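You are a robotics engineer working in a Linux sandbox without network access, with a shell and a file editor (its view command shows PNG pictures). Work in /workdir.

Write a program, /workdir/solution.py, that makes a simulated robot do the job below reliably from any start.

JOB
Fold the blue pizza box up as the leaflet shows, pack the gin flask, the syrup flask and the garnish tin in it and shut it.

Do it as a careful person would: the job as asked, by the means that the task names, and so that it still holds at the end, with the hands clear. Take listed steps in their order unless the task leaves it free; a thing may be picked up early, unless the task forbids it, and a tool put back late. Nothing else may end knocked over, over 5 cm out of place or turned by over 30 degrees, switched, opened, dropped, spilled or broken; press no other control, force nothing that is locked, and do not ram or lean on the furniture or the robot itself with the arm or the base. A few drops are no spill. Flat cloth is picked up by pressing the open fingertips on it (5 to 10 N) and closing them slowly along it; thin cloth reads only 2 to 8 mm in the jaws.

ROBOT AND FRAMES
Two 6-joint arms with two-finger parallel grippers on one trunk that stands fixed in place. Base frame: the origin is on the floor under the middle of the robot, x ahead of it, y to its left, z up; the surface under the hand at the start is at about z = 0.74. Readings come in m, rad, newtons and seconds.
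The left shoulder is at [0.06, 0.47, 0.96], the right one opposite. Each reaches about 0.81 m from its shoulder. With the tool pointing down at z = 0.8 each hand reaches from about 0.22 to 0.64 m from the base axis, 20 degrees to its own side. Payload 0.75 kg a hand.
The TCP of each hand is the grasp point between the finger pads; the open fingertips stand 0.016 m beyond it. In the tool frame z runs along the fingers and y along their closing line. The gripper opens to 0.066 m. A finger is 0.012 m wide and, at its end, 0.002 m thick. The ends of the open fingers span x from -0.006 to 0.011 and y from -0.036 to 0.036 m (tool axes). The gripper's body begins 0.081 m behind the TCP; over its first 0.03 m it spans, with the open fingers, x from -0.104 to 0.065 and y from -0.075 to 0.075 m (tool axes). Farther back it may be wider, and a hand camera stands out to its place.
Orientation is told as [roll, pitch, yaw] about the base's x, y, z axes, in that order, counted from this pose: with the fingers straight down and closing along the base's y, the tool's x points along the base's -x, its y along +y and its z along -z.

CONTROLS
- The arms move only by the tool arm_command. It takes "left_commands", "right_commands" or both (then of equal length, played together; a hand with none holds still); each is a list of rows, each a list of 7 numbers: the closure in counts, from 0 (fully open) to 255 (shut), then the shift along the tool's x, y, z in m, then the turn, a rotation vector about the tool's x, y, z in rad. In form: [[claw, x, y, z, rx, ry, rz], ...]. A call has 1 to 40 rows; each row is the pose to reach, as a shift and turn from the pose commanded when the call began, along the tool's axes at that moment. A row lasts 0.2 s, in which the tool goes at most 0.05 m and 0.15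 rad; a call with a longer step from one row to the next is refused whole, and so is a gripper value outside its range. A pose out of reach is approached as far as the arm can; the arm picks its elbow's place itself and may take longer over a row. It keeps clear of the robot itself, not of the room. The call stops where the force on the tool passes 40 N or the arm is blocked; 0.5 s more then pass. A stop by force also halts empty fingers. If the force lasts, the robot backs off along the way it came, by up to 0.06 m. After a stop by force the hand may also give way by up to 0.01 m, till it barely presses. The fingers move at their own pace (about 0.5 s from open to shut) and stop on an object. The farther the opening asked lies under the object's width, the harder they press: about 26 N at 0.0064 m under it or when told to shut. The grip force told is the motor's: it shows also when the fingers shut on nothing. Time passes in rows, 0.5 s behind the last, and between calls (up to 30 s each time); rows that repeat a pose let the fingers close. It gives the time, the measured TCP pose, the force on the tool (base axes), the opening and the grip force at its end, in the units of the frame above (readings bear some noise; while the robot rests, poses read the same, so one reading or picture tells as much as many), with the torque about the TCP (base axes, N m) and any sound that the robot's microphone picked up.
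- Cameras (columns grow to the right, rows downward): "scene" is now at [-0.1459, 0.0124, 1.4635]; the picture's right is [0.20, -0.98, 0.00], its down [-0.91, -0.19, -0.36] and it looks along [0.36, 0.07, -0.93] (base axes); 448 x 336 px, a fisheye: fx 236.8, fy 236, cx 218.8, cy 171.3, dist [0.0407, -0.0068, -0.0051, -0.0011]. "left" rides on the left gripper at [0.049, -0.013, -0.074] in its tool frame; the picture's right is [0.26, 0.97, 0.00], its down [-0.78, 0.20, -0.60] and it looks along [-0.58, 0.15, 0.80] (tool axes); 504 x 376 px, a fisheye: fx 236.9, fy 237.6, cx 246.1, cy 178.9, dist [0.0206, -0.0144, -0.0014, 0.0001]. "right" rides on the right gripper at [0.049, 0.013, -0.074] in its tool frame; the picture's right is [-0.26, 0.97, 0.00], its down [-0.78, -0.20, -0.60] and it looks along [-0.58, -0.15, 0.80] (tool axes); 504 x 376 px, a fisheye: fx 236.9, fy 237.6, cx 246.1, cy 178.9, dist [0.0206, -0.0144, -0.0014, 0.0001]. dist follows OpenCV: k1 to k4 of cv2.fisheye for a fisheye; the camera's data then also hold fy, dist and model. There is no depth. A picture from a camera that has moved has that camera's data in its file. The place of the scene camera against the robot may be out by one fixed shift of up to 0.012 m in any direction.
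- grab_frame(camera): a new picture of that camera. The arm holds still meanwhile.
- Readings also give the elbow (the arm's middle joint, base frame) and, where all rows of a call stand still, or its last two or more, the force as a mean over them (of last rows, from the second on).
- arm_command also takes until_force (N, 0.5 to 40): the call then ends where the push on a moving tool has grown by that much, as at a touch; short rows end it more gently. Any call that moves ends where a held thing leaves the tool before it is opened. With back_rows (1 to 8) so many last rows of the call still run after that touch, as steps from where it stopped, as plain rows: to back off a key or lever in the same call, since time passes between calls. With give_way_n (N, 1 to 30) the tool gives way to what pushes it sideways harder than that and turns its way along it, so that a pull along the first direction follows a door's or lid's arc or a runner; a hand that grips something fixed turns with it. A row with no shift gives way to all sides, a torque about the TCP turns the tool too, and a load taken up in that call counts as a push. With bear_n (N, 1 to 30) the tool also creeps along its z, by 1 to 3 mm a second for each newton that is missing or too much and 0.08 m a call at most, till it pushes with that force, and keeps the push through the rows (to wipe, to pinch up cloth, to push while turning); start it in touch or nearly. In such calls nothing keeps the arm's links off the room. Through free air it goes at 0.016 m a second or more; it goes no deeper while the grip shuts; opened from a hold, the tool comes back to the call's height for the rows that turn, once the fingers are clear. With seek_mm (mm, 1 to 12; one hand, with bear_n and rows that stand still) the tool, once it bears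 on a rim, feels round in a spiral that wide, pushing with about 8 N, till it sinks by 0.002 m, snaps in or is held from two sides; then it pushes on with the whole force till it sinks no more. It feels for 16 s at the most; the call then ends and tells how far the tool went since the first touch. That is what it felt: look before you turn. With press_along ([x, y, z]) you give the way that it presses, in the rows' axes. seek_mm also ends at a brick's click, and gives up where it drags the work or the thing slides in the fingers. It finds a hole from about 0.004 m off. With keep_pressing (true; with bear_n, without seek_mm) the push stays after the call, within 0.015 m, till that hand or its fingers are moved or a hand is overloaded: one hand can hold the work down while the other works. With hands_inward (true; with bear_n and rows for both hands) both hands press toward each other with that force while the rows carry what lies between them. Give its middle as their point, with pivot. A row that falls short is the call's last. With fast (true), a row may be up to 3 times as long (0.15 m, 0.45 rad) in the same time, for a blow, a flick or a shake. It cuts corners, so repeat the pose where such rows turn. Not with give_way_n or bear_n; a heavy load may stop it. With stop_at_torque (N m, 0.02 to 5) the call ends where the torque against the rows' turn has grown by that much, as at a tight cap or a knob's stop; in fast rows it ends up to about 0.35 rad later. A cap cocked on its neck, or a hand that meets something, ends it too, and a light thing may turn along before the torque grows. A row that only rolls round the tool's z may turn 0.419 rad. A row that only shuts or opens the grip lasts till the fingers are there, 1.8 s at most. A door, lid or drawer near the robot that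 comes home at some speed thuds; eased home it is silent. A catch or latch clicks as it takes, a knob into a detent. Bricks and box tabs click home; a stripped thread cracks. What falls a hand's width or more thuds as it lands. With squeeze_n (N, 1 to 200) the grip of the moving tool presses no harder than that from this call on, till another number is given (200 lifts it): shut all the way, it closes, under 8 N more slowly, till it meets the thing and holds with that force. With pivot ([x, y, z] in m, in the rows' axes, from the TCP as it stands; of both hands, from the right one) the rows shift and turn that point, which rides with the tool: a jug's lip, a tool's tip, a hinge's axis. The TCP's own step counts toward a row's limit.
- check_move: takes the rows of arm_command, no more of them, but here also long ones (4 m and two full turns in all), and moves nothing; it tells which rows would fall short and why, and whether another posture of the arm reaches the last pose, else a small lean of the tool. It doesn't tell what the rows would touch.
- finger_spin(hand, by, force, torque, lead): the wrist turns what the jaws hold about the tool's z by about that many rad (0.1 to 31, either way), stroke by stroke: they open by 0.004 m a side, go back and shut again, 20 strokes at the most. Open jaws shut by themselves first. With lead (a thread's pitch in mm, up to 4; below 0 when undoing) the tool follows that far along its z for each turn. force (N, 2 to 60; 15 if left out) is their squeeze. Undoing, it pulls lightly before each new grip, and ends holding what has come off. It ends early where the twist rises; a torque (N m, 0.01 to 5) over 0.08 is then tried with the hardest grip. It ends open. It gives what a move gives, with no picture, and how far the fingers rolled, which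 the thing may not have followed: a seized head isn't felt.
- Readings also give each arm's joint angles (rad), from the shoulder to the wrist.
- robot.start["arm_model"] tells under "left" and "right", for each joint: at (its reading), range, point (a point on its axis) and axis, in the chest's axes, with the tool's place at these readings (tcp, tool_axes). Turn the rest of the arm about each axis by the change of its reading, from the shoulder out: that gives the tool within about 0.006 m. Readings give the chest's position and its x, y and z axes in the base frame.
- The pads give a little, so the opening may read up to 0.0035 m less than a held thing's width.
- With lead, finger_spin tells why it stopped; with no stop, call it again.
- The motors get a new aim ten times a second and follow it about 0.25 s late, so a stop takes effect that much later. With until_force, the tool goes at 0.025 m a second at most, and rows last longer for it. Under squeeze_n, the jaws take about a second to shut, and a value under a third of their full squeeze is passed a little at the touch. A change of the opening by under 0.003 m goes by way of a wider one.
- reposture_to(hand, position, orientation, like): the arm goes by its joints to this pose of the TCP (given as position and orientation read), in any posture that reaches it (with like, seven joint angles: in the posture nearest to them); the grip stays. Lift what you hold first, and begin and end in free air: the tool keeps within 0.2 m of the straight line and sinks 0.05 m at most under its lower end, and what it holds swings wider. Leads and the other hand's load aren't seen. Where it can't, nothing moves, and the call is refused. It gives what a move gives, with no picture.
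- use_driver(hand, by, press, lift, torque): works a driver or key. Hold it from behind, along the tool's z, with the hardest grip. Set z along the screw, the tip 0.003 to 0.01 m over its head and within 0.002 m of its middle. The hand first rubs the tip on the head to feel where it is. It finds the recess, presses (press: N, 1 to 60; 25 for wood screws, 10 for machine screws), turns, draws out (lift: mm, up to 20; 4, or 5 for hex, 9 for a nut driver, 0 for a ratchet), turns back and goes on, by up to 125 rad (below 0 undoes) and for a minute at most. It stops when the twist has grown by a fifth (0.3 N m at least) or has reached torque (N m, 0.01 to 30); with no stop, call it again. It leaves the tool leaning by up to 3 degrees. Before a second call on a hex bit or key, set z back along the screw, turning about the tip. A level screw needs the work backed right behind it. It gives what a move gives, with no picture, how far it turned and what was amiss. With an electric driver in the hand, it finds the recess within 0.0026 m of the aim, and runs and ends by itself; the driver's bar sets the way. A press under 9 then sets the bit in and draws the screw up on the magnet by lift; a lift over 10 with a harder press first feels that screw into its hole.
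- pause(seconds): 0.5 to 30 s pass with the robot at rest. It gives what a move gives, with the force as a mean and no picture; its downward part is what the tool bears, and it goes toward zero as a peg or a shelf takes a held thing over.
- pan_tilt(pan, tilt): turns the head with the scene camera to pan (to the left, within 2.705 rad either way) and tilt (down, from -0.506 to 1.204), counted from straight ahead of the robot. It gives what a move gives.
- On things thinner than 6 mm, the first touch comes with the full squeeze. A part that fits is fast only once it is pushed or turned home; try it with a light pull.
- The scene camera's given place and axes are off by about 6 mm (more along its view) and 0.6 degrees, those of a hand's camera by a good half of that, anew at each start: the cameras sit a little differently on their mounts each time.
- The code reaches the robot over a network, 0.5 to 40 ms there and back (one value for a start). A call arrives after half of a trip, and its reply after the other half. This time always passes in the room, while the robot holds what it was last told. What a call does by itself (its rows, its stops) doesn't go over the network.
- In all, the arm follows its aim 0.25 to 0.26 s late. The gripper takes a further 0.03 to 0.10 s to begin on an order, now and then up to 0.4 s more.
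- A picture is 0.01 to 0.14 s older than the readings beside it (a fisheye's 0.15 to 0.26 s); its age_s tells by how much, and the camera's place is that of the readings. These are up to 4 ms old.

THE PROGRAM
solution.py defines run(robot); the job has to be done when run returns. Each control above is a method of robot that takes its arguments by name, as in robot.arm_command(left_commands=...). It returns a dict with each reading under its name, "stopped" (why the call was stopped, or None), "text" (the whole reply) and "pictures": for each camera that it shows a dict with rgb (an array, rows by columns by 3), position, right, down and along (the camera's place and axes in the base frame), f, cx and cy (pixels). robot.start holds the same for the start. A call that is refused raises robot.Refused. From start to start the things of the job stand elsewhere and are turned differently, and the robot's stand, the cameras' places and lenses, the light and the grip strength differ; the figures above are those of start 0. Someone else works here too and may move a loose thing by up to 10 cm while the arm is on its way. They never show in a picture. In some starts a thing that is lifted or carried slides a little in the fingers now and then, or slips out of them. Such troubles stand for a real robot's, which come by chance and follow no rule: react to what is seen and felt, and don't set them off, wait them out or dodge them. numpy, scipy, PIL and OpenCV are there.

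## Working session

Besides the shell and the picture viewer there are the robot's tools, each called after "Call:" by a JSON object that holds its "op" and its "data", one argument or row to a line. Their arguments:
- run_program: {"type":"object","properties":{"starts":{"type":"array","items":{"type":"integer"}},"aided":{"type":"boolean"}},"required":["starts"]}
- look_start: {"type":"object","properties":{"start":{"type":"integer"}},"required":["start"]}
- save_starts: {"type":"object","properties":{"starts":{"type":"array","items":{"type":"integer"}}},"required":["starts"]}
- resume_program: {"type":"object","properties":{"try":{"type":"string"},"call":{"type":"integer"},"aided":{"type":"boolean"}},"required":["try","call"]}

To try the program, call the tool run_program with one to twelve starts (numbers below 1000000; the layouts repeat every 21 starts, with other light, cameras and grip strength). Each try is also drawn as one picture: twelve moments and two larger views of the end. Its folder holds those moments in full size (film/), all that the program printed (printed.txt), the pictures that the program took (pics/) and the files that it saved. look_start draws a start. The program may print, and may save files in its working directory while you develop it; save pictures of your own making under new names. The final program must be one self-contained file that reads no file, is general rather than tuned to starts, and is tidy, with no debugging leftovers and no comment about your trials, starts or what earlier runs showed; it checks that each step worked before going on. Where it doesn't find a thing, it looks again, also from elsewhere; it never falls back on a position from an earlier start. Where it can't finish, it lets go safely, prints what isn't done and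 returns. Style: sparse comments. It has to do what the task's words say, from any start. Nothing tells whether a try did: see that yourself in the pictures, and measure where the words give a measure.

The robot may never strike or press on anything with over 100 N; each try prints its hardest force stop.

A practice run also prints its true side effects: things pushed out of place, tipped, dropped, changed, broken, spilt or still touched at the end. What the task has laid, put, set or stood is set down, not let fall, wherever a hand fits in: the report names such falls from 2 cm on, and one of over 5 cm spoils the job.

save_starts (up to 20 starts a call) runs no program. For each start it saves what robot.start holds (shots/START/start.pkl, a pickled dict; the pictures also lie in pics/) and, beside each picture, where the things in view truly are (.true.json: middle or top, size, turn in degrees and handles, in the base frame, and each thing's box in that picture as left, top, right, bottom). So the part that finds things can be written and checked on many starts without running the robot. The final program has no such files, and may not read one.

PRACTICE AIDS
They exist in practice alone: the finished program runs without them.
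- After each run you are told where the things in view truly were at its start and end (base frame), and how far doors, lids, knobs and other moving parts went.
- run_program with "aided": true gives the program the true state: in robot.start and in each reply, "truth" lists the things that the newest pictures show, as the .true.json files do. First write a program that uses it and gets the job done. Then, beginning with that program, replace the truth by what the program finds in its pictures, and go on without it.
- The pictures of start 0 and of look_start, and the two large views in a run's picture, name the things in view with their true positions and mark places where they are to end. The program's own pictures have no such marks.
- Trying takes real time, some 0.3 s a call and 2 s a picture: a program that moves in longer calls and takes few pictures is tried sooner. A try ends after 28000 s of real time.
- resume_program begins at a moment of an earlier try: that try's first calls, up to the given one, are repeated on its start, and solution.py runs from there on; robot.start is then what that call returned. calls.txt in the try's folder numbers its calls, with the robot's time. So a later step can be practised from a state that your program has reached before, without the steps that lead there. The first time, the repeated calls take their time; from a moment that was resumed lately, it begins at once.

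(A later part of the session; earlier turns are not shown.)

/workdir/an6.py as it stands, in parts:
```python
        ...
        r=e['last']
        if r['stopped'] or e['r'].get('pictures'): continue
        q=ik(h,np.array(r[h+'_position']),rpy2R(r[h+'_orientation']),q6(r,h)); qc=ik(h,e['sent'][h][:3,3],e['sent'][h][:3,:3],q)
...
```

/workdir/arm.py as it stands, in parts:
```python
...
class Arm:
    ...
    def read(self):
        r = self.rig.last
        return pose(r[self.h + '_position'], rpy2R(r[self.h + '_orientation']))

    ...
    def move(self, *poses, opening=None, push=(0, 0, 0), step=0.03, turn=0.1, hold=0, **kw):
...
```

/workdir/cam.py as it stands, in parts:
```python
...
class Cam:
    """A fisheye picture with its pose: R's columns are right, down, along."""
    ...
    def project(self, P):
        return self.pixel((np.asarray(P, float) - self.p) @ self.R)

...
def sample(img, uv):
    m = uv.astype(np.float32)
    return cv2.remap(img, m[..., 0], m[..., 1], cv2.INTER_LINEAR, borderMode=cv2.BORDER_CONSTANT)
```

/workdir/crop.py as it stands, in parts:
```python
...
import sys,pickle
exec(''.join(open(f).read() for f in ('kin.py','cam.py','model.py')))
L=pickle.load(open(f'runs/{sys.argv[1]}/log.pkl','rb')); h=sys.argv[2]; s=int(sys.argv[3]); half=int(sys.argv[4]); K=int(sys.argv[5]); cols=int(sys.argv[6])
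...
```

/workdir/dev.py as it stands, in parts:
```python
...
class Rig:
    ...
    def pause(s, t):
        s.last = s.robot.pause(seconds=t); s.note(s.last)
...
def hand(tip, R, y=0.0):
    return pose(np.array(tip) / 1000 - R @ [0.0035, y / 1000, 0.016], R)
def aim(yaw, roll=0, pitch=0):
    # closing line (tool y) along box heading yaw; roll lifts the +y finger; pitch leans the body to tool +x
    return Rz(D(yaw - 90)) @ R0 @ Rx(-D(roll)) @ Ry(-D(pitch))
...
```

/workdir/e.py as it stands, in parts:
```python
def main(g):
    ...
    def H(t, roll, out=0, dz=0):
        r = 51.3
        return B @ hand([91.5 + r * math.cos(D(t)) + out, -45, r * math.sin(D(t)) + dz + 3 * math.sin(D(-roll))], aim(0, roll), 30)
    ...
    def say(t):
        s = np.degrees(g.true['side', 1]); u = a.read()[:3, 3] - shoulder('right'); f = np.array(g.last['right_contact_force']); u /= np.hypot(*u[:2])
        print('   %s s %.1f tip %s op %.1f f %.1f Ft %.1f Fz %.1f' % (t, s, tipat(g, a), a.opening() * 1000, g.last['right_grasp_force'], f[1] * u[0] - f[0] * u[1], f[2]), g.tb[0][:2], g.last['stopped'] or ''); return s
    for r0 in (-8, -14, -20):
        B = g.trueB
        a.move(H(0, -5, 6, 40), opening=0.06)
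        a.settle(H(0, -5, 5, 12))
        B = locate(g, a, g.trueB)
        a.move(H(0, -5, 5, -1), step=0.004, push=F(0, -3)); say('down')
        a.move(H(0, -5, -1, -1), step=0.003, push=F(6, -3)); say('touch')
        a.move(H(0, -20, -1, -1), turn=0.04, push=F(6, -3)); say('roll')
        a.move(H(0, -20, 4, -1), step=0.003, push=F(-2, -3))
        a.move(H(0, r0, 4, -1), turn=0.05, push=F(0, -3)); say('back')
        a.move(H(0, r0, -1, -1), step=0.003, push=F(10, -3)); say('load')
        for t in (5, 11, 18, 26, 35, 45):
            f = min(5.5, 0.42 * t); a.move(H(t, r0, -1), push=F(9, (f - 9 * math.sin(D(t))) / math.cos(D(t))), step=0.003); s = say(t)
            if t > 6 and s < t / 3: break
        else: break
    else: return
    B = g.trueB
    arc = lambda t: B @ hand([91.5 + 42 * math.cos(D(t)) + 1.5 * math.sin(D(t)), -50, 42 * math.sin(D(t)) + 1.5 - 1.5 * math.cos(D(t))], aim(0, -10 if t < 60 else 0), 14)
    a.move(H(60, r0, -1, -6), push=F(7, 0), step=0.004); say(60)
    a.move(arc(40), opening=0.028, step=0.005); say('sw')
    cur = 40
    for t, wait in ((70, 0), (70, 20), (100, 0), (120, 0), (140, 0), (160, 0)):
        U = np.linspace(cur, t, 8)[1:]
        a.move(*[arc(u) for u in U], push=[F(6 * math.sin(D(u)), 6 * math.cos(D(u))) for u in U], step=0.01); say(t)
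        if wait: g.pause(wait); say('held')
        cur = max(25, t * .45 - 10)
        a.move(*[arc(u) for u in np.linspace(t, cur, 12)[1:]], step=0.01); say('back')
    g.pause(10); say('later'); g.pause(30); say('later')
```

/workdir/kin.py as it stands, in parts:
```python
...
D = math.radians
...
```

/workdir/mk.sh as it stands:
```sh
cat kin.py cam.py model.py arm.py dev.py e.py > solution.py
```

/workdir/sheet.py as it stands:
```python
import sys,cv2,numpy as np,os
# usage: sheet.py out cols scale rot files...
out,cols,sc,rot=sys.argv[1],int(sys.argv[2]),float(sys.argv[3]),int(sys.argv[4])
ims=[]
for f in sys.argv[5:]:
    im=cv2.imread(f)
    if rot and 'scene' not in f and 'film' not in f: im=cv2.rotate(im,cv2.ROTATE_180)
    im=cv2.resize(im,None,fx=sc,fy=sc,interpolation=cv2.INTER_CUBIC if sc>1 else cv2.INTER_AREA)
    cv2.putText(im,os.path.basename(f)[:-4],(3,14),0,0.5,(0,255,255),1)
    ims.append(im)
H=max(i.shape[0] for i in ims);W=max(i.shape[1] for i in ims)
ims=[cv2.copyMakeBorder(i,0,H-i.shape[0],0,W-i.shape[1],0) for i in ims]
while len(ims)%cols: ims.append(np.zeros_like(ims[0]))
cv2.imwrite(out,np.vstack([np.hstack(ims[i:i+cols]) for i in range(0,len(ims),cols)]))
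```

View /workdir/v/a.png

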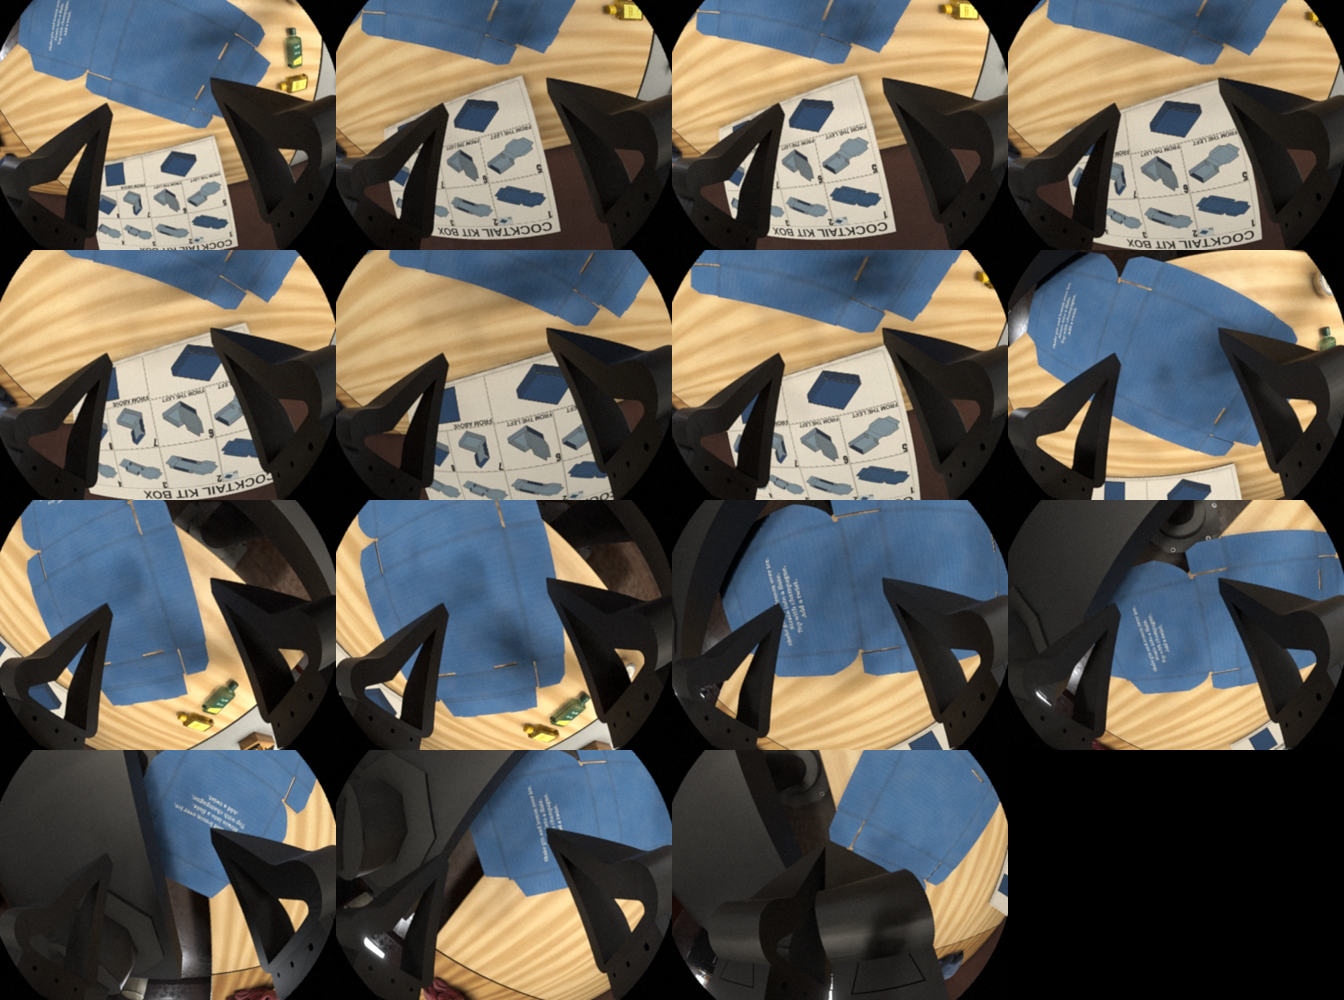

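```bash
cd /workdir; cp e.py e030.py; python3 - <<'E'
s=open('e.py').read()
i=s.index("    for t, wait in ((70, 0)")
s=s[:i]+'''    for t, wait in ((100, 0), (100, 0), (100, 0), (100, 10), (100, 30), (100, 60), (100, 120), (100, 240), (138, 0), (138, 30), (138, 60), (138, 120)):
        U = np.linspace(cur, t, 8)[1:]
        a.move(*[arc(u) for u in U], push=[F(5 * math.sin(D(u)), 5 * math.cos(D(u))) for u in U], step=0.01); s = np.degrees(g.true['side', 1]); f = g.last['right_grasp_force']
        for k in range(0, wait, 30): g.pause(min(30, wait))
        s2 = np.degrees(g.true['side', 1]); f2 = g.last['right_grasp_force']
        cur = 28
        a.move(*[arc(u) for u in np.linspace(t, cur, 12)[1:]], step=0.01); print('peak %.1f %.1f f %.1f %.1f wait %d rest %.1f t %.0f' % (s, s2, f, f2, wait, np.degrees(g.true['side', 1]), g.last['t']))
    for k in range(4): g.pause(30)
    say('later')
'''
s=s.replace("; say('down')","").replace("; say('touch')","").replace("; say('back')","")
open('e.py','w').write(s)
E
sh mk.sh
```

```text
(no output)
```

Call:
{"op": "run_program", "data": {
  "starts": [10],
  "aided": true
}}

```text
start 10: the program ran to its end; ended at 911 s after 81 calls; force stops 0; side effects: kit is still touched; kit left side is still touched; picture: runs/031_start10/film.png
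truly, at the start (base frame, m): blue pizza box middle [0.33, -0.143, 0.741], turned 175.0 degrees; gin flask middle [0.379, 0.106, 0.751], turned 73.0 degrees; blue pizza box inside top [0.329, -0.145, 0.743], turned 175.0 degrees; syrup flask middle [0.369, 0.23, 0.751], turned 65.0 degrees; garnish tin middle [0.486, 0.151, 0.752], turned -104.0 degrees; blue pizza box inner wall middle [0.347, 0.036, 0.741], turned to 0.0 degrees (shut 90.0, open 0.0); blue pizza box wall top middle [0.344, 0.007, 0.741], turned to -0.0 degrees (shut 90.0, open 0.0); blue pizza box front wall middle [0.341, -0.021, 0.741], turned to -0.0 degrees (shut 90.0, open 0.0); blue pizza box left side middle [0.446, -0.154, 0.741], turned to 0.0 degrees (shut 90.0, open 0.0); blue pizza box right side middle [0.213, -0.132, 0.741], turned to 0.0 degrees (shut 90.0, open 0.0); blue pizza box back wall middle [0.318, -0.265, 0.741], turned to -0.0 degrees (shut 90.0, open 0.0); blue pizza box right front ear middle [0.225, -0.01, 0.741], turned to -0.0 degrees (shut 90.0, open 0.0); blue pizza box left front ear middle [0.458, -0.032, 0.741], turned to -0.0 degrees (shut 90.0, open 0.0); blue pizza box left back ear middle [0.434, -0.275, 0.741], turned to 0.0 degrees (shut 90.0, open 0.0); blue pizza box right back ear middle [0.202, -0.253, 0.741], turned to 0.0 degrees (shut 90.0, open 0.0); blue pizza box lid middle [0.307, -0.381, 0.741], turned to 0.0 degrees (shut 90.0, open 0.0)
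truly, at the end (base frame, m): blue pizza box middle [0.33, -0.141, 0.741], turned 173.0 degrees; gin flask middle [0.379, 0.106, 0.751], turned 73.0 degrees; blue pizza box inside top [0.33, -0.143, 0.743], turned 173.0 degrees; syrup flask middle [0.369, 0.23, 0.751], turned 65.0 degrees; garnish tin middle [0.486, 0.151, 0.752], turned -104.0 degrees; blue pizza box left side middle [0.445, -0.155, 0.75], turned to 19.2 degrees (shut 90.0, open 0.0); blue pizza box left back ear middle [0.431, -0.276, 0.75], turned to -0.0 degrees (shut 90.0, open 0.0); blue pizza box right side middle [0.214, -0.128, 0.742], turned to 0.1 degrees (shut 90.0, open 0.0); blue pizza box front wall middle [0.345, -0.02, 0.741], turned to -0.0 degrees (shut 90.0, open 0.0); blue pizza box back wall middle [0.316, -0.263, 0.741], turned to 0.0 degrees (shut 90.0, open 0.0); blue pizza box right front ear middle [0.228, -0.006, 0.742], turned to -0.0 degrees (shut 90.0, open 0.0); blue pizza box wall top middle [0.348, 0.009, 0.742], turned to -0.0 degrees (shut 90.0, open 0.0); blue pizza box right back ear middle [0.2, -0.249, 0.742], turned to 0.1 degrees (shut 90.0, open 0.0); blue pizza box inner wall middle [0.351, 0.037, 0.742], turned to 0.0 degrees (shut 90.0, open 0.0); blue pizza box left front ear middle [0.459, -0.033, 0.75], turned to -0.0 degrees (shut 90.0, open 0.0); blue pizza box left lid wing middle [0.409, -0.395, 0.741], turned to 0.0 degrees (shut 90.0, open 0.0)
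truly, parts that move: blue pizza box inner wall turns from 90 (shut) to 0 (open) degrees: 0 at the start, 0 to 0 on the way, 0 at the end; blue pizza box wall top turns from 90 (shut) to 0 (open) degrees: -0 at the start, -0 to -0 on the way, -0 at the end; blue pizza box front wall turns from 90 (shut) to 0 (open) degrees: -0 at the start, -0 to -0 on the way, -0 at the end; blue pizza box left side turns from 90 (shut) to 0 (open) degrees: 0 at the start, 0 to 97.7 on the way, 19.2 at the end; blue pizza box right side turns from 90 (shut) to 0 (open) degrees: 0 at the start, 0 to 0.1 on the way, 0.1 at the end; blue pizza box back wall turns from 90 (shut) to 0 (open) degrees: -0 at the start, -0 to -0 on the way, 0 at the end; blue pizza box right front ear turns from 90 (shut) to 0 (open) degrees: -0 at the start, -0 to -0 on the way, -0 at the end; blue pizza box left front ear turns from 90 (shut) to 0 (open) degrees: -0 at the start, -0 to -0 on the way, -0 at the end
#8 hold err [ 1.6 -2.2  3.1] [-0.6 -0.7  0.1] op 65.9 F [-3 -3 16] ([0.33, -0.143, 0.741], -6.0, 0)  
#9 rest err [ 1.7 -1.9  3.2] [-0.6 -0.6 -0. ] op 65.9 F [  7 -17   8] ([0.33, -0.143, 0.741], -6.0, 0)  
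  fit 165 tips [ 89.3 -50.1  17.5 149.1 -51.7  12.1] corr [-1.1  1.1 -0.1] [ 1.1 -0.5  0.7]
   roll s 0.6 tip [141.8 -45.5   0.6] op 60.5 f 1.5 Ft -0.7 Fz 4.9 [0.33, -0.142] 
   load s 0.6 tip [141.4 -44.7   0.4] op 60.8 f 3.1 Ft -5.9 Fz -4.9 [0.33, -0.142] 
   5 s 5.8 tip [142.  -42.8   5.1] op 61.4 f 4.0 Ft -6.5 Fz -8.8 [0.329, -0.142] 
   11 s 10.1 tip [140.9 -43.9   9. ] op 61.4 f 3.7 Ft -5.2 Fz -10.6 [0.329, -0.142] 
   18 s 15.2 tip [139.7 -44.1  13.6] op 61.2 f 3.9 Ft -6.4 Fz -12.2 [0.329, -0.142] 
   26 s 23.3 tip [138.  -43.6  20.2] op 61.1 f 3.8 Ft -5.9 Fz -11.4 [0.328, -0.143] 
   35 s 33.3 tip [133.7 -43.5  28.2] op 61.1 f 3.6 Ft -6.0 Fz -9.2 [0.328, -0.143] 
   45 s 44.4 tip [127.7 -43.7  35.9] op 61.0 f 3.2 Ft -5.8 Fz -6.6 [0.328, -0.143] 
   60 s 58.4 tip [117.8 -44.6  42.8] op 60.8 f 3.1 Ft -4.5 Fz -3.6 [0.328, -0.143] 
   sw s 43.9 tip [127.  -49.9  29.2] op 27.9 f 0.7 Ft 0.4 Fz 2.2 [0.328, -0.143] 
peak 93.8 93.8 f 2.0 2.0 wait 0 rest 45.5 t 44
peak 95.4 95.4 f 1.6 1.6 wait 0 rest 48.0 t 49
peak 96.4 96.4 f 1.7 1.7 wait 0 rest 49.9 t 54
peak 97.1 97.7 f 2.0 1.6 wait 10 rest 56.7 t 70
peak 97.4 97.5 f 2.2 1.2 wait 30 rest 56.5 t 106
peak 96.4 96.2 f 1.9 1.5 wait 60 rest 56.8 t 173
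peak 96.7 95.7 f 1.3 1.0 wait 120 rest 24.2 t 300
peak 43.0 43.2 f 0.1 0.1 wait 240 rest 24.3 t 550
peak 42.1 42.1 f 0.1 0.1 wait 0 rest 24.2 t 556
peak 41.3 41.4 f 0.0 0.1 wait 30 rest 24.6 t 593
peak 40.9 40.9 f 0.0 0.1 wait 60 rest 24.3 t 661
peak 40.4 40.6 f 0.1 0.1 wait 120 rest 24.6 t 789
   later s 19.2 tip [133.7 -49.7  18.8] op 27.9 f 0.1 Ft -0.4 Fz 1.1 [0.33, -0.141]
```

```bash
cd /workdir; python3 - <<'E'
s=open('e030.py').read()
i=s.index("    arc = lambda t")
s=s[:i]+'''    arc = lambda t: B @ hand([91.5 + 42 * math.cos(D(t)) + 1.5 * math.sin(D(t)), -50, 42 * math.sin(D(t)) + 1.5 - 1.5 * math.cos(D(t))], aim(0, -10 if t < 60 else 0), 28)
    a.move(H(60, r0, -1, -6), push=F(7, 0), step=0.004)
    a.move(arc(40), opening=0.056, step=0.005)
    cur = 40
    for t, wait in ((100, 0), (100, 5), (100, 10), (100, 30), (100, 60), (100, 120), (100, 240), (138, 0), (138, 10), (138, 30), (138, 60), (138, 120)):
        U = np.linspace(cur, t, 8)[1:]
        a.move(*[arc(u) for u in U], push=[F(5 * math.sin(D(u)), 5 * math.cos(D(u))) for u in U], step=0.01); s = np.degrees(g.true['side', 1]); f = g.last['right_grasp_force']
        for k in range(0, wait, 30): g.pause(min(30, wait))
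        s2 = np.degrees(g.true['side', 1]); f2 = g.last['right_grasp_force']
        a.move(*[arc(u) for u in np.linspace(t, cur, 12)[1:]], step=0.01); r = np.degrees(g.true['side', 1]); print('peak %.1f %.1f f %.1f %.1f wait %d rest %.1f t %.0f' % (s, s2, f, f2, wait, r, g.last['t']), cur)
        a.move(arc(max(40, r - 15)), step=0.01); cur = max(40, r - 15)
    for k in range(4): g.pause(30)
    say('later')
'''
s=s.replace("; say('down')","").replace("; say('touch')","").replace("; say('back')","").replace("print('   %s s","if t == 'later': print('   %s s")
open('e.py','w').write(s)
E
sh mk.sh
```

```text
(no output)
```

Call:
{"op": "run_program", "data": {
  "starts": [10],
  "aided": true
}}

```text
start 10: the program crashed; ended at 29 s after 22 calls; force stops 0; side effects: kit is still touched; kit left side is still touched; picture: runs/032_start10/film.png
truly, at the start (base frame, m): blue pizza box middle [0.33, -0.143, 0.741], turned 175.0 degrees; gin flask middle [0.379, 0.106, 0.751], turned 73.0 degrees; blue pizza box inside top [0.329, -0.145, 0.743], turned 175.0 degrees; syrup flask middle [0.369, 0.23, 0.751], turned 65.0 degrees; garnish tin middle [0.486, 0.151, 0.752], turned -104.0 degrees; blue pizza box inner wall middle [0.347, 0.036, 0.741], turned to 0.0 degrees (shut 90.0, open 0.0); blue pizza box wall top middle [0.344, 0.007, 0.741], turned to -0.0 degrees (shut 90.0, open 0.0); blue pizza box front wall middle [0.341, -0.021, 0.741], turned to -0.0 degrees (shut 90.0, open 0.0); blue pizza box left side middle [0.446, -0.154, 0.741], turned to 0.0 degrees (shut 90.0, open 0.0); blue pizza box right side middle [0.213, -0.132, 0.741], turned to 0.0 degrees (shut 90.0, open 0.0); blue pizza box back wall middle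 [0.318, -0.265, 0.741], turned to -0.0 degrees (shut 90.0, open 0.0); blue pizza box right front ear middle [0.225, -0.01, 0.741], turned to -0.0 degrees (shut 90.0, open 0.0); blue pizza box left front ear middle [0.458, -0.032, 0.741], turned to -0.0 degrees (shut 90.0, open 0.0); blue pizza box left back ear middle [0.434, -0.275, 0.741], turned to 0.0 degrees (shut 90.0, open 0.0); blue pizza box right back ear middle [0.202, -0.253, 0.741], turned to 0.0 degrees (shut 90.0, open 0.0); blue pizza box lid middle [0.307, -0.381, 0.741], turned to 0.0 degrees (shut 90.0, open 0.0)
truly, at the end (base frame, m): blue pizza box middle [0.329, -0.143, 0.741], turned 174.0 degrees; gin flask middle [0.379, 0.106, 0.751], turned 73.0 degrees; blue pizza box inside top [0.329, -0.144, 0.743], turned 174.0 degrees; syrup flask middle [0.369, 0.23, 0.751], turned 65.0 degrees; garnish tin middle [0.486, 0.151, 0.752], turned -104.0 degrees; blue pizza box left side middle [0.445, -0.155, 0.746], turned to 9.7 degrees (shut 90.0, open 0.0); blue pizza box left back ear middle [0.432, -0.276, 0.746], turned to 0.0 degrees (shut 90.0, open 0.0); blue pizza box right side middle [0.212, -0.13, 0.742], turned to 0.0 degrees (shut 90.0, open 0.0); blue pizza box front wall middle [0.342, -0.021, 0.742], turned to 0.0 degrees (shut 90.0, open 0.0); blue pizza box back wall middle [0.316, -0.264, 0.741], turned to 0.0 degrees (shut 90.0, open 0.0); blue pizza box right front ear middle [0.225, -0.009, 0.742], turned to 0.0 degrees (shut 90.0, open 0.0); blue pizza box wall top middle [0.345, 0.008, 0.742], turned to -0.0 degrees (shut 90.0, open 0.0); blue pizza box right back ear middle [0.2, -0.251, 0.742], turned to 0.0 degrees (shut 90.0, open 0.0); blue pizza box left front ear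 middle [0.458, -0.033, 0.746], turned to -0.0 degrees (shut 90.0, open 0.0); blue pizza box inner wall middle [0.348, 0.036, 0.742], turned to -0.0 degrees (shut 90.0, open 0.0); blue pizza box left lid wing middle [0.41, -0.396, 0.742], turned to -0.0 degrees (shut 90.0, open 0.0)
truly, parts that move: blue pizza box inner wall turns from 90 (shut) to 0 (open) degrees: 0 at the start, 0 to 0 on the way, -0 at the end; blue pizza box wall top turns from 90 (shut) to 0 (open) degrees: -0 at the start, -0 to -0 on the way, -0 at the end; blue pizza box front wall turns from 90 (shut) to 0 (open) degrees: -0 at the start, -0 to -0 on the way, 0 at the end; blue pizza box left side turns from 90 (shut) to 0 (open) degrees: 0 at the start, 0 to 9.7 on the way, 9.7 at the end; blue pizza box right side turns from 90 (shut) to 0 (open) degrees: 0 at the start, 0 to 0 on the way, 0 at the end; blue pizza box back wall turns from 90 (shut) to 0 (open) degrees: -0 at the start, -0 to -0 on the way, 0 at the end; blue pizza box right front ear turns from 90 (shut) to 0 (open) degrees: -0 at the start, -0 to -0 on the way, 0 at the end; blue pizza box left front ear turns from 90 (shut) to 0 (open) degrees: -0 at the start, -0 to -0 on the way, -0 at the end
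#8 hold err [ 1.4 -1.1  3. ] [-0.6 -0.6 -0.2] op 65.9 F [-2 -7 17] ([0.33, -0.143, 0.741], -6.0, 0)  
#9 rest err [ 1.7 -0.9  3.3] [-0.4 -0.6 -0.1] op 65.9 F [-1 -6  9] ([0.33, -0.143, 0.741], -6.0, 0)  
  fit 168 tips [ 89.  -48.1  17.3 148.8 -49.7  11.8] corr [ 0.4  3.3 -0.1] [ 1.1 -0.5  1.5]
Traceback (most recent call last):
  File "solution.py", line 498, in run
    try: main(g)
         ~~~~^^^
  File "solution.py", line 540, in main
    if t > 6 and s < t / 3: break
                 ^^^^^^^^^
TypeError: '<' not supported between instances of 'NoneType' and 'float'
```

```bash
cd /workdir; sed -i "s/g.last\['stopped'\] or ''); return s/g.last['stopped'] or '')\n        return s/" e.py; sh mk.sh; grep -n "return s" e.py
```

```text
15:        return s
```

Call:
{"op": "run_program", "data": {
  "starts": [10],
  "aided": true
}}

```text
start 10: the program ran to its end; ended at 936 s after 94 calls; force stops 0; side effects: kit is still touched; kit left side is still touched; picture: runs/033_start10/film.png
truly, at the start (base frame, m): blue pizza box middle [0.33, -0.143, 0.741], turned 175.0 degrees; gin flask middle [0.379, 0.106, 0.751], turned 73.0 degrees; blue pizza box inside top [0.329, -0.145, 0.743], turned 175.0 degrees; syrup flask middle [0.369, 0.23, 0.751], turned 65.0 degrees; garnish tin middle [0.486, 0.151, 0.752], turned -104.0 degrees; blue pizza box inner wall middle [0.347, 0.036, 0.741], turned to 0.0 degrees (shut 90.0, open 0.0); blue pizza box wall top middle [0.344, 0.007, 0.741], turned to -0.0 degrees (shut 90.0, open 0.0); blue pizza box front wall middle [0.341, -0.021, 0.741], turned to -0.0 degrees (shut 90.0, open 0.0); blue pizza box left side middle [0.446, -0.154, 0.741], turned to 0.0 degrees (shut 90.0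, open 0.0); blue pizza box right side middle [0.213, -0.132, 0.741], turned to 0.0 degrees (shut 90.0, open 0.0); blue pizza box back wall middle [0.318, -0.265, 0.741], turned to -0.0 degrees (shut 90.0, open 0.0); blue pizza box right front ear middle [0.225, -0.01, 0.741], turned to -0.0 degrees (shut 90.0, open 0.0); blue pizza box left front ear middle [0.458, -0.032, 0.741], turned to -0.0 degrees (shut 90.0, open 0.0); blue pizza box left back ear middle [0.434, -0.275, 0.741], turned to 0.0 degrees (shut 90.0, open 0.0); blue pizza box right back ear middle [0.202, -0.253, 0.741], turned to 0.0 degrees (shut 90.0, open 0.0); blue pizza box lid middle [0.307, -0.381, 0.741], turned to 0.0 degrees (shut 90.0, open 0.0)
truly, at the end (base frame, m): blue pizza box middle [0.331, -0.141, 0.741], turned 173.0 degrees; gin flask middle [0.379, 0.106, 0.751], turned 73.0 degrees; blue pizza box inside top [0.331, -0.143, 0.743], turned 173.0 degrees; syrup flask middle [0.369, 0.23, 0.751], turned 65.0 degrees; garnish tin middle [0.486, 0.151, 0.752], turned -104.0 degrees; blue pizza box left side middle [0.443, -0.154, 0.755], turned to 32.1 degrees (shut 90.0, open 0.0); blue pizza box left back ear middle [0.429, -0.275, 0.755], turned to -0.0 degrees (shut 90.0, open 0.0); blue pizza box right side middle [0.215, -0.128, 0.742], turned to 0.1 degrees (shut 90.0, open 0.0); blue pizza box front wall middle [0.345, -0.02, 0.741], turned to -0.0 degrees (shut 90.0, open 0.0); blue pizza box back wall middle [0.317, -0.263, 0.741], turned to 0.0 degrees (shut 90.0, open 0.0); blue pizza box right front ear middle [0.229, -0.006, 0.742], turned to -0.0 degrees (shut 90.0, open 0.0); blue pizza box wall top middle [0.348, 0.009, 0.742], turned to -0.0 degrees (shut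 90.0, open 0.0); blue pizza box right back ear middle [0.201, -0.249, 0.742], turned to 0.1 degrees (shut 90.0, open 0.0); blue pizza box inner wall middle [0.352, 0.037, 0.742], turned to 0.0 degrees (shut 90.0, open 0.0); blue pizza box left front ear middle [0.457, -0.033, 0.755], turned to -0.1 degrees (shut 90.0, open 0.0); blue pizza box left lid wing middle [0.409, -0.395, 0.741], turned to 0.0 degrees (shut 90.0, open 0.0)
truly, parts that move: blue pizza box inner wall turns from 90 (shut) to 0 (open) degrees: 0 at the start, 0 to 0 on the way, 0 at the end; blue pizza box wall top turns from 90 (shut) to 0 (open) degrees: -0 at the start, -0 to -0 on the way, -0 at the end; blue pizza box front wall turns from 90 (shut) to 0 (open) degrees: -0 at the start, -0 to -0 on the way, -0 at the end; blue pizza box left side turns from 90 (shut) to 0 (open) degrees: 0 at the start, 0 to 100.7 on the way, 32.1 at the end; blue pizza box right side turns from 90 (shut) to 0 (open) degrees: 0 at the start, 0 to 0.1 on the way, 0.1 at the end; blue pizza box back wall turns from 90 (shut) to 0 (open) degrees: -0 at the start, -0 to -0 on the way, 0 at the end; blue pizza box right front ear turns from 90 (shut) to 0 (open) degrees: -0 at the start, -0 to -0 on the way, -0 at the end; blue pizza box left front ear turns from 90 (shut) to 0 (open) degrees: -0 at the start, -0.1 to -0 on the way, -0.1 at the end
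#8 hold err [ 2.4 -2.6  3.2] [-0.6 -0.7  0.1] op 66.0 F [-5  0 15] ([0.33, -0.143, 0.741], -5.0, 0)  
#9 rest err [ 2.5 -2.4  3.2] [-0.5 -0.7  0.2] op 66.0 F [-2 -5  9] ([0.33, -0.143, 0.741], -5.0, 0)  
  fit 164 tips [ 90.2 -46.3  17.3 150.  -47.   11.6] corr [-0.1  2.9 -0.1] [ 1.2 -0.5  1.5]
peak 96.3 96.3 f 1.9 1.9 wait 0 rest 46.8 t 42 40
peak 99.4 100.0 f 2.0 1.6 wait 5 rest 56.9 t 54 40
peak 100.1 100.7 f 1.8 1.2 wait 10 rest 58.8 t 71 41.9
peak 100.5 100.5 f 1.4 0.9 wait 30 rest 58.9 t 107 43.8
peak 99.4 99.3 f 2.0 1.1 wait 60 rest 38.4 t 175 43.9
peak 46.9 47.0 f 0.1 0.0 wait 120 rest 35.2 t 303 40
peak 46.9 47.2 f 0.0 0.0 wait 240 rest 35.5 t 553 40
peak 46.9 46.9 f 0.1 0.1 wait 0 rest 35.9 t 560 40
peak 46.9 46.9 f 0.1 0.1 wait 10 rest 35.2 t 578 40
peak 46.9 46.9 f 0.0 0.1 wait 30 rest 35.5 t 616 40
peak 46.9 47.0 f 0.2 0.1 wait 60 rest 37.1 t 684 40
peak 46.9 47.0 f 0.1 0.0 wait 120 rest 36.5 t 813 40
   later s 32.1 tip [124.1 -51.4  25.2] op 55.8 f 0.1 Ft 0.8 Fz 2.2 [0.331, -0.141]
```

```bash
cd /workdir
python3 sheet.py v/a.png 2 1.3 0 runs/004_start0/pics/035_left.png runs/004_start0/pics/038_left.png runs/004_start0/pics/041_left.png runs/003_start0/pics/015_left.png
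```

```text
(no output)
```

View /workdir/v/a.png

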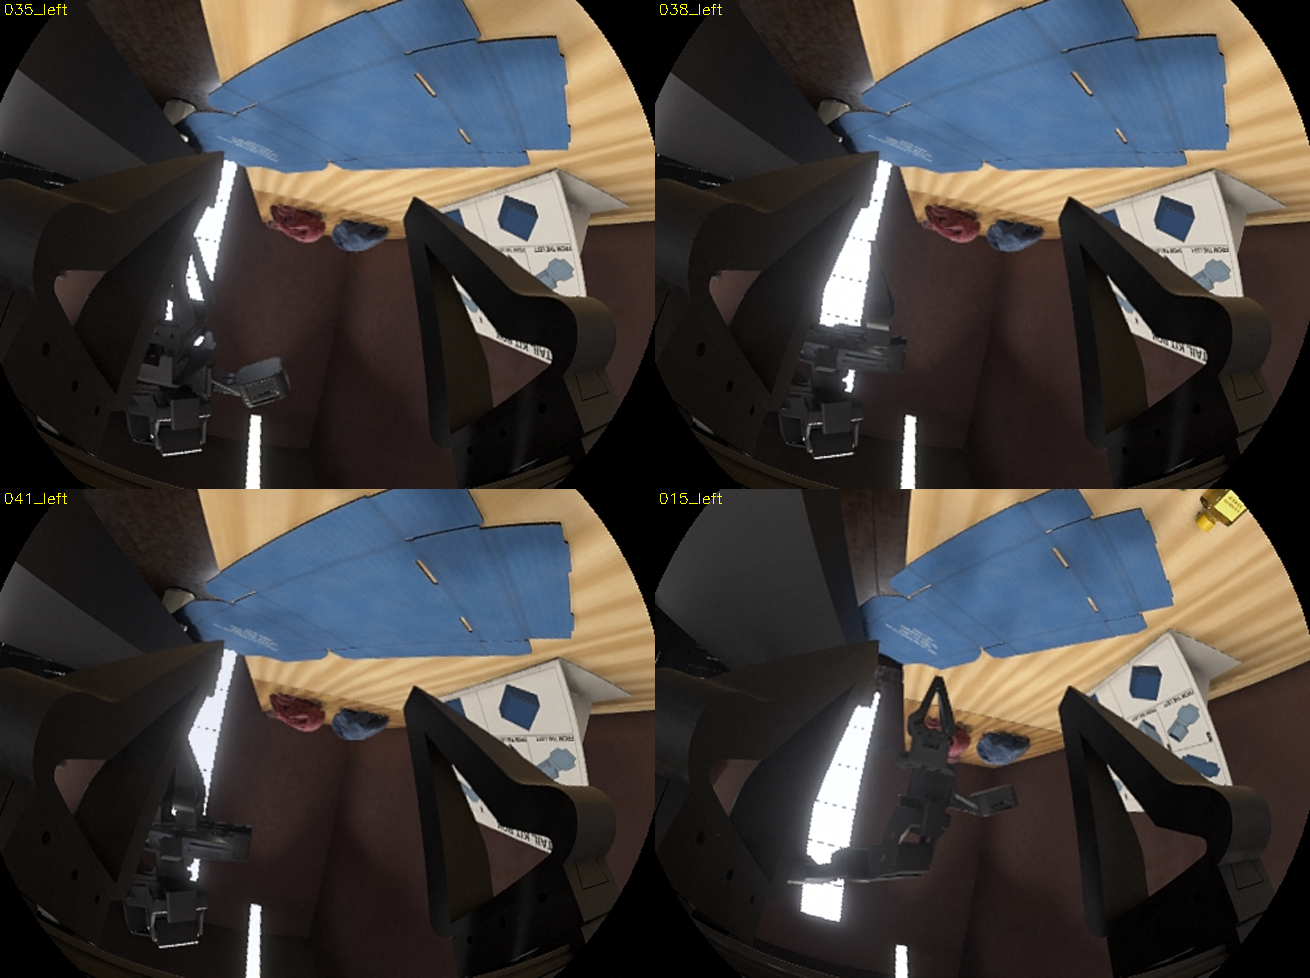

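```bash
cd /workdir; cat ortho.py; cat > ortho2.py <<'E'
import pickle,sys
exec(''.join(open(f).read() for f in ('kin.py','cam.py','model.py')))
ims=[]
for s in range(20):
    L=pickle.load(open(f'runs/{"006" if s<10 else "007"}_start{s}/log.pkl','rb'))
    pics=[e['r']['pictures']['scene'] for e in (L if isinstance(L[0],dict) and 'r' in L[0] else [dict(r=x) for x in L]) if 'scene' in e['r'].get('pictures',{})]
    c=Cam(pics[-1])
    X,Y=np.meshgrid(np.arange(0.78,0.15,-0.0028),np.arange(0.40,-0.76,-0.0028),indexing='ij')
    im=sample(c.rgb,c.project(np.stack([X,Y,X*0+0.74],-1)))[...,::-1].copy()
    for x in (0.3,0.4,0.5,0.6): cv2.line(im,(0,int((0.78-x)/0.0028)),(500,int((0.78-x)/0.0028)),(0,255,0) if x==.6 else (255,255,0),1)
    for y in (0.2,0,-0.2,-0.4,-0.6): cv2.line(im,(int((0.4-y)/0.0028),0),(int((0.4-y)/0.0028),500),(0,0,255) if y==0 else (255,255,0),1)
    cv2.putText(im,str(s),(3,20),0,.7,(0,255,255),2); ims.append(im)
cv2.imwrite('v/a.png',np.vstack([np.hstack(ims[i:i+4]) for i in range(0,20,4)]))
E
python3 ortho2.py
```

```text
exec(open('kin.py').read()+open('cam.py').read())
import json,glob
ims=[]
for s in range(20):
    d=f'runs/006_start{s}' if s<10 else f'runs/007_start{s}'
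    f=sorted(glob.glob(d+'/pics/*_scene.png'))[-1]; j=json.load(open(f[:-4]+'.json')); j['rgb']=cv2.imread(f); c=Cam(j)
    X,Y=np.meshgrid(np.arange(0.80,0.12,-0.0033),np.arange(0.45,-0.75,-0.0033),indexing='ij')
    im=sample(c.rgb,c.project(np.stack([X,Y,X*0+0.74],-1)))
    for x in (.2,.3,.5,.6,.7):
        r=int((0.8-x)/.0033); im[r,::3]=(0,255,255)
    im[::3,int(.45/.0033)]=(0,255,255)
    cv2.putText(im,str(s),(3,20),0,.7,(0,255,0),2); ims.append(im)
cv2.imwrite('v/a.png',np.vstack([np.hstack(ims[i:i+4]) for i in range(0,20,4)]))
```

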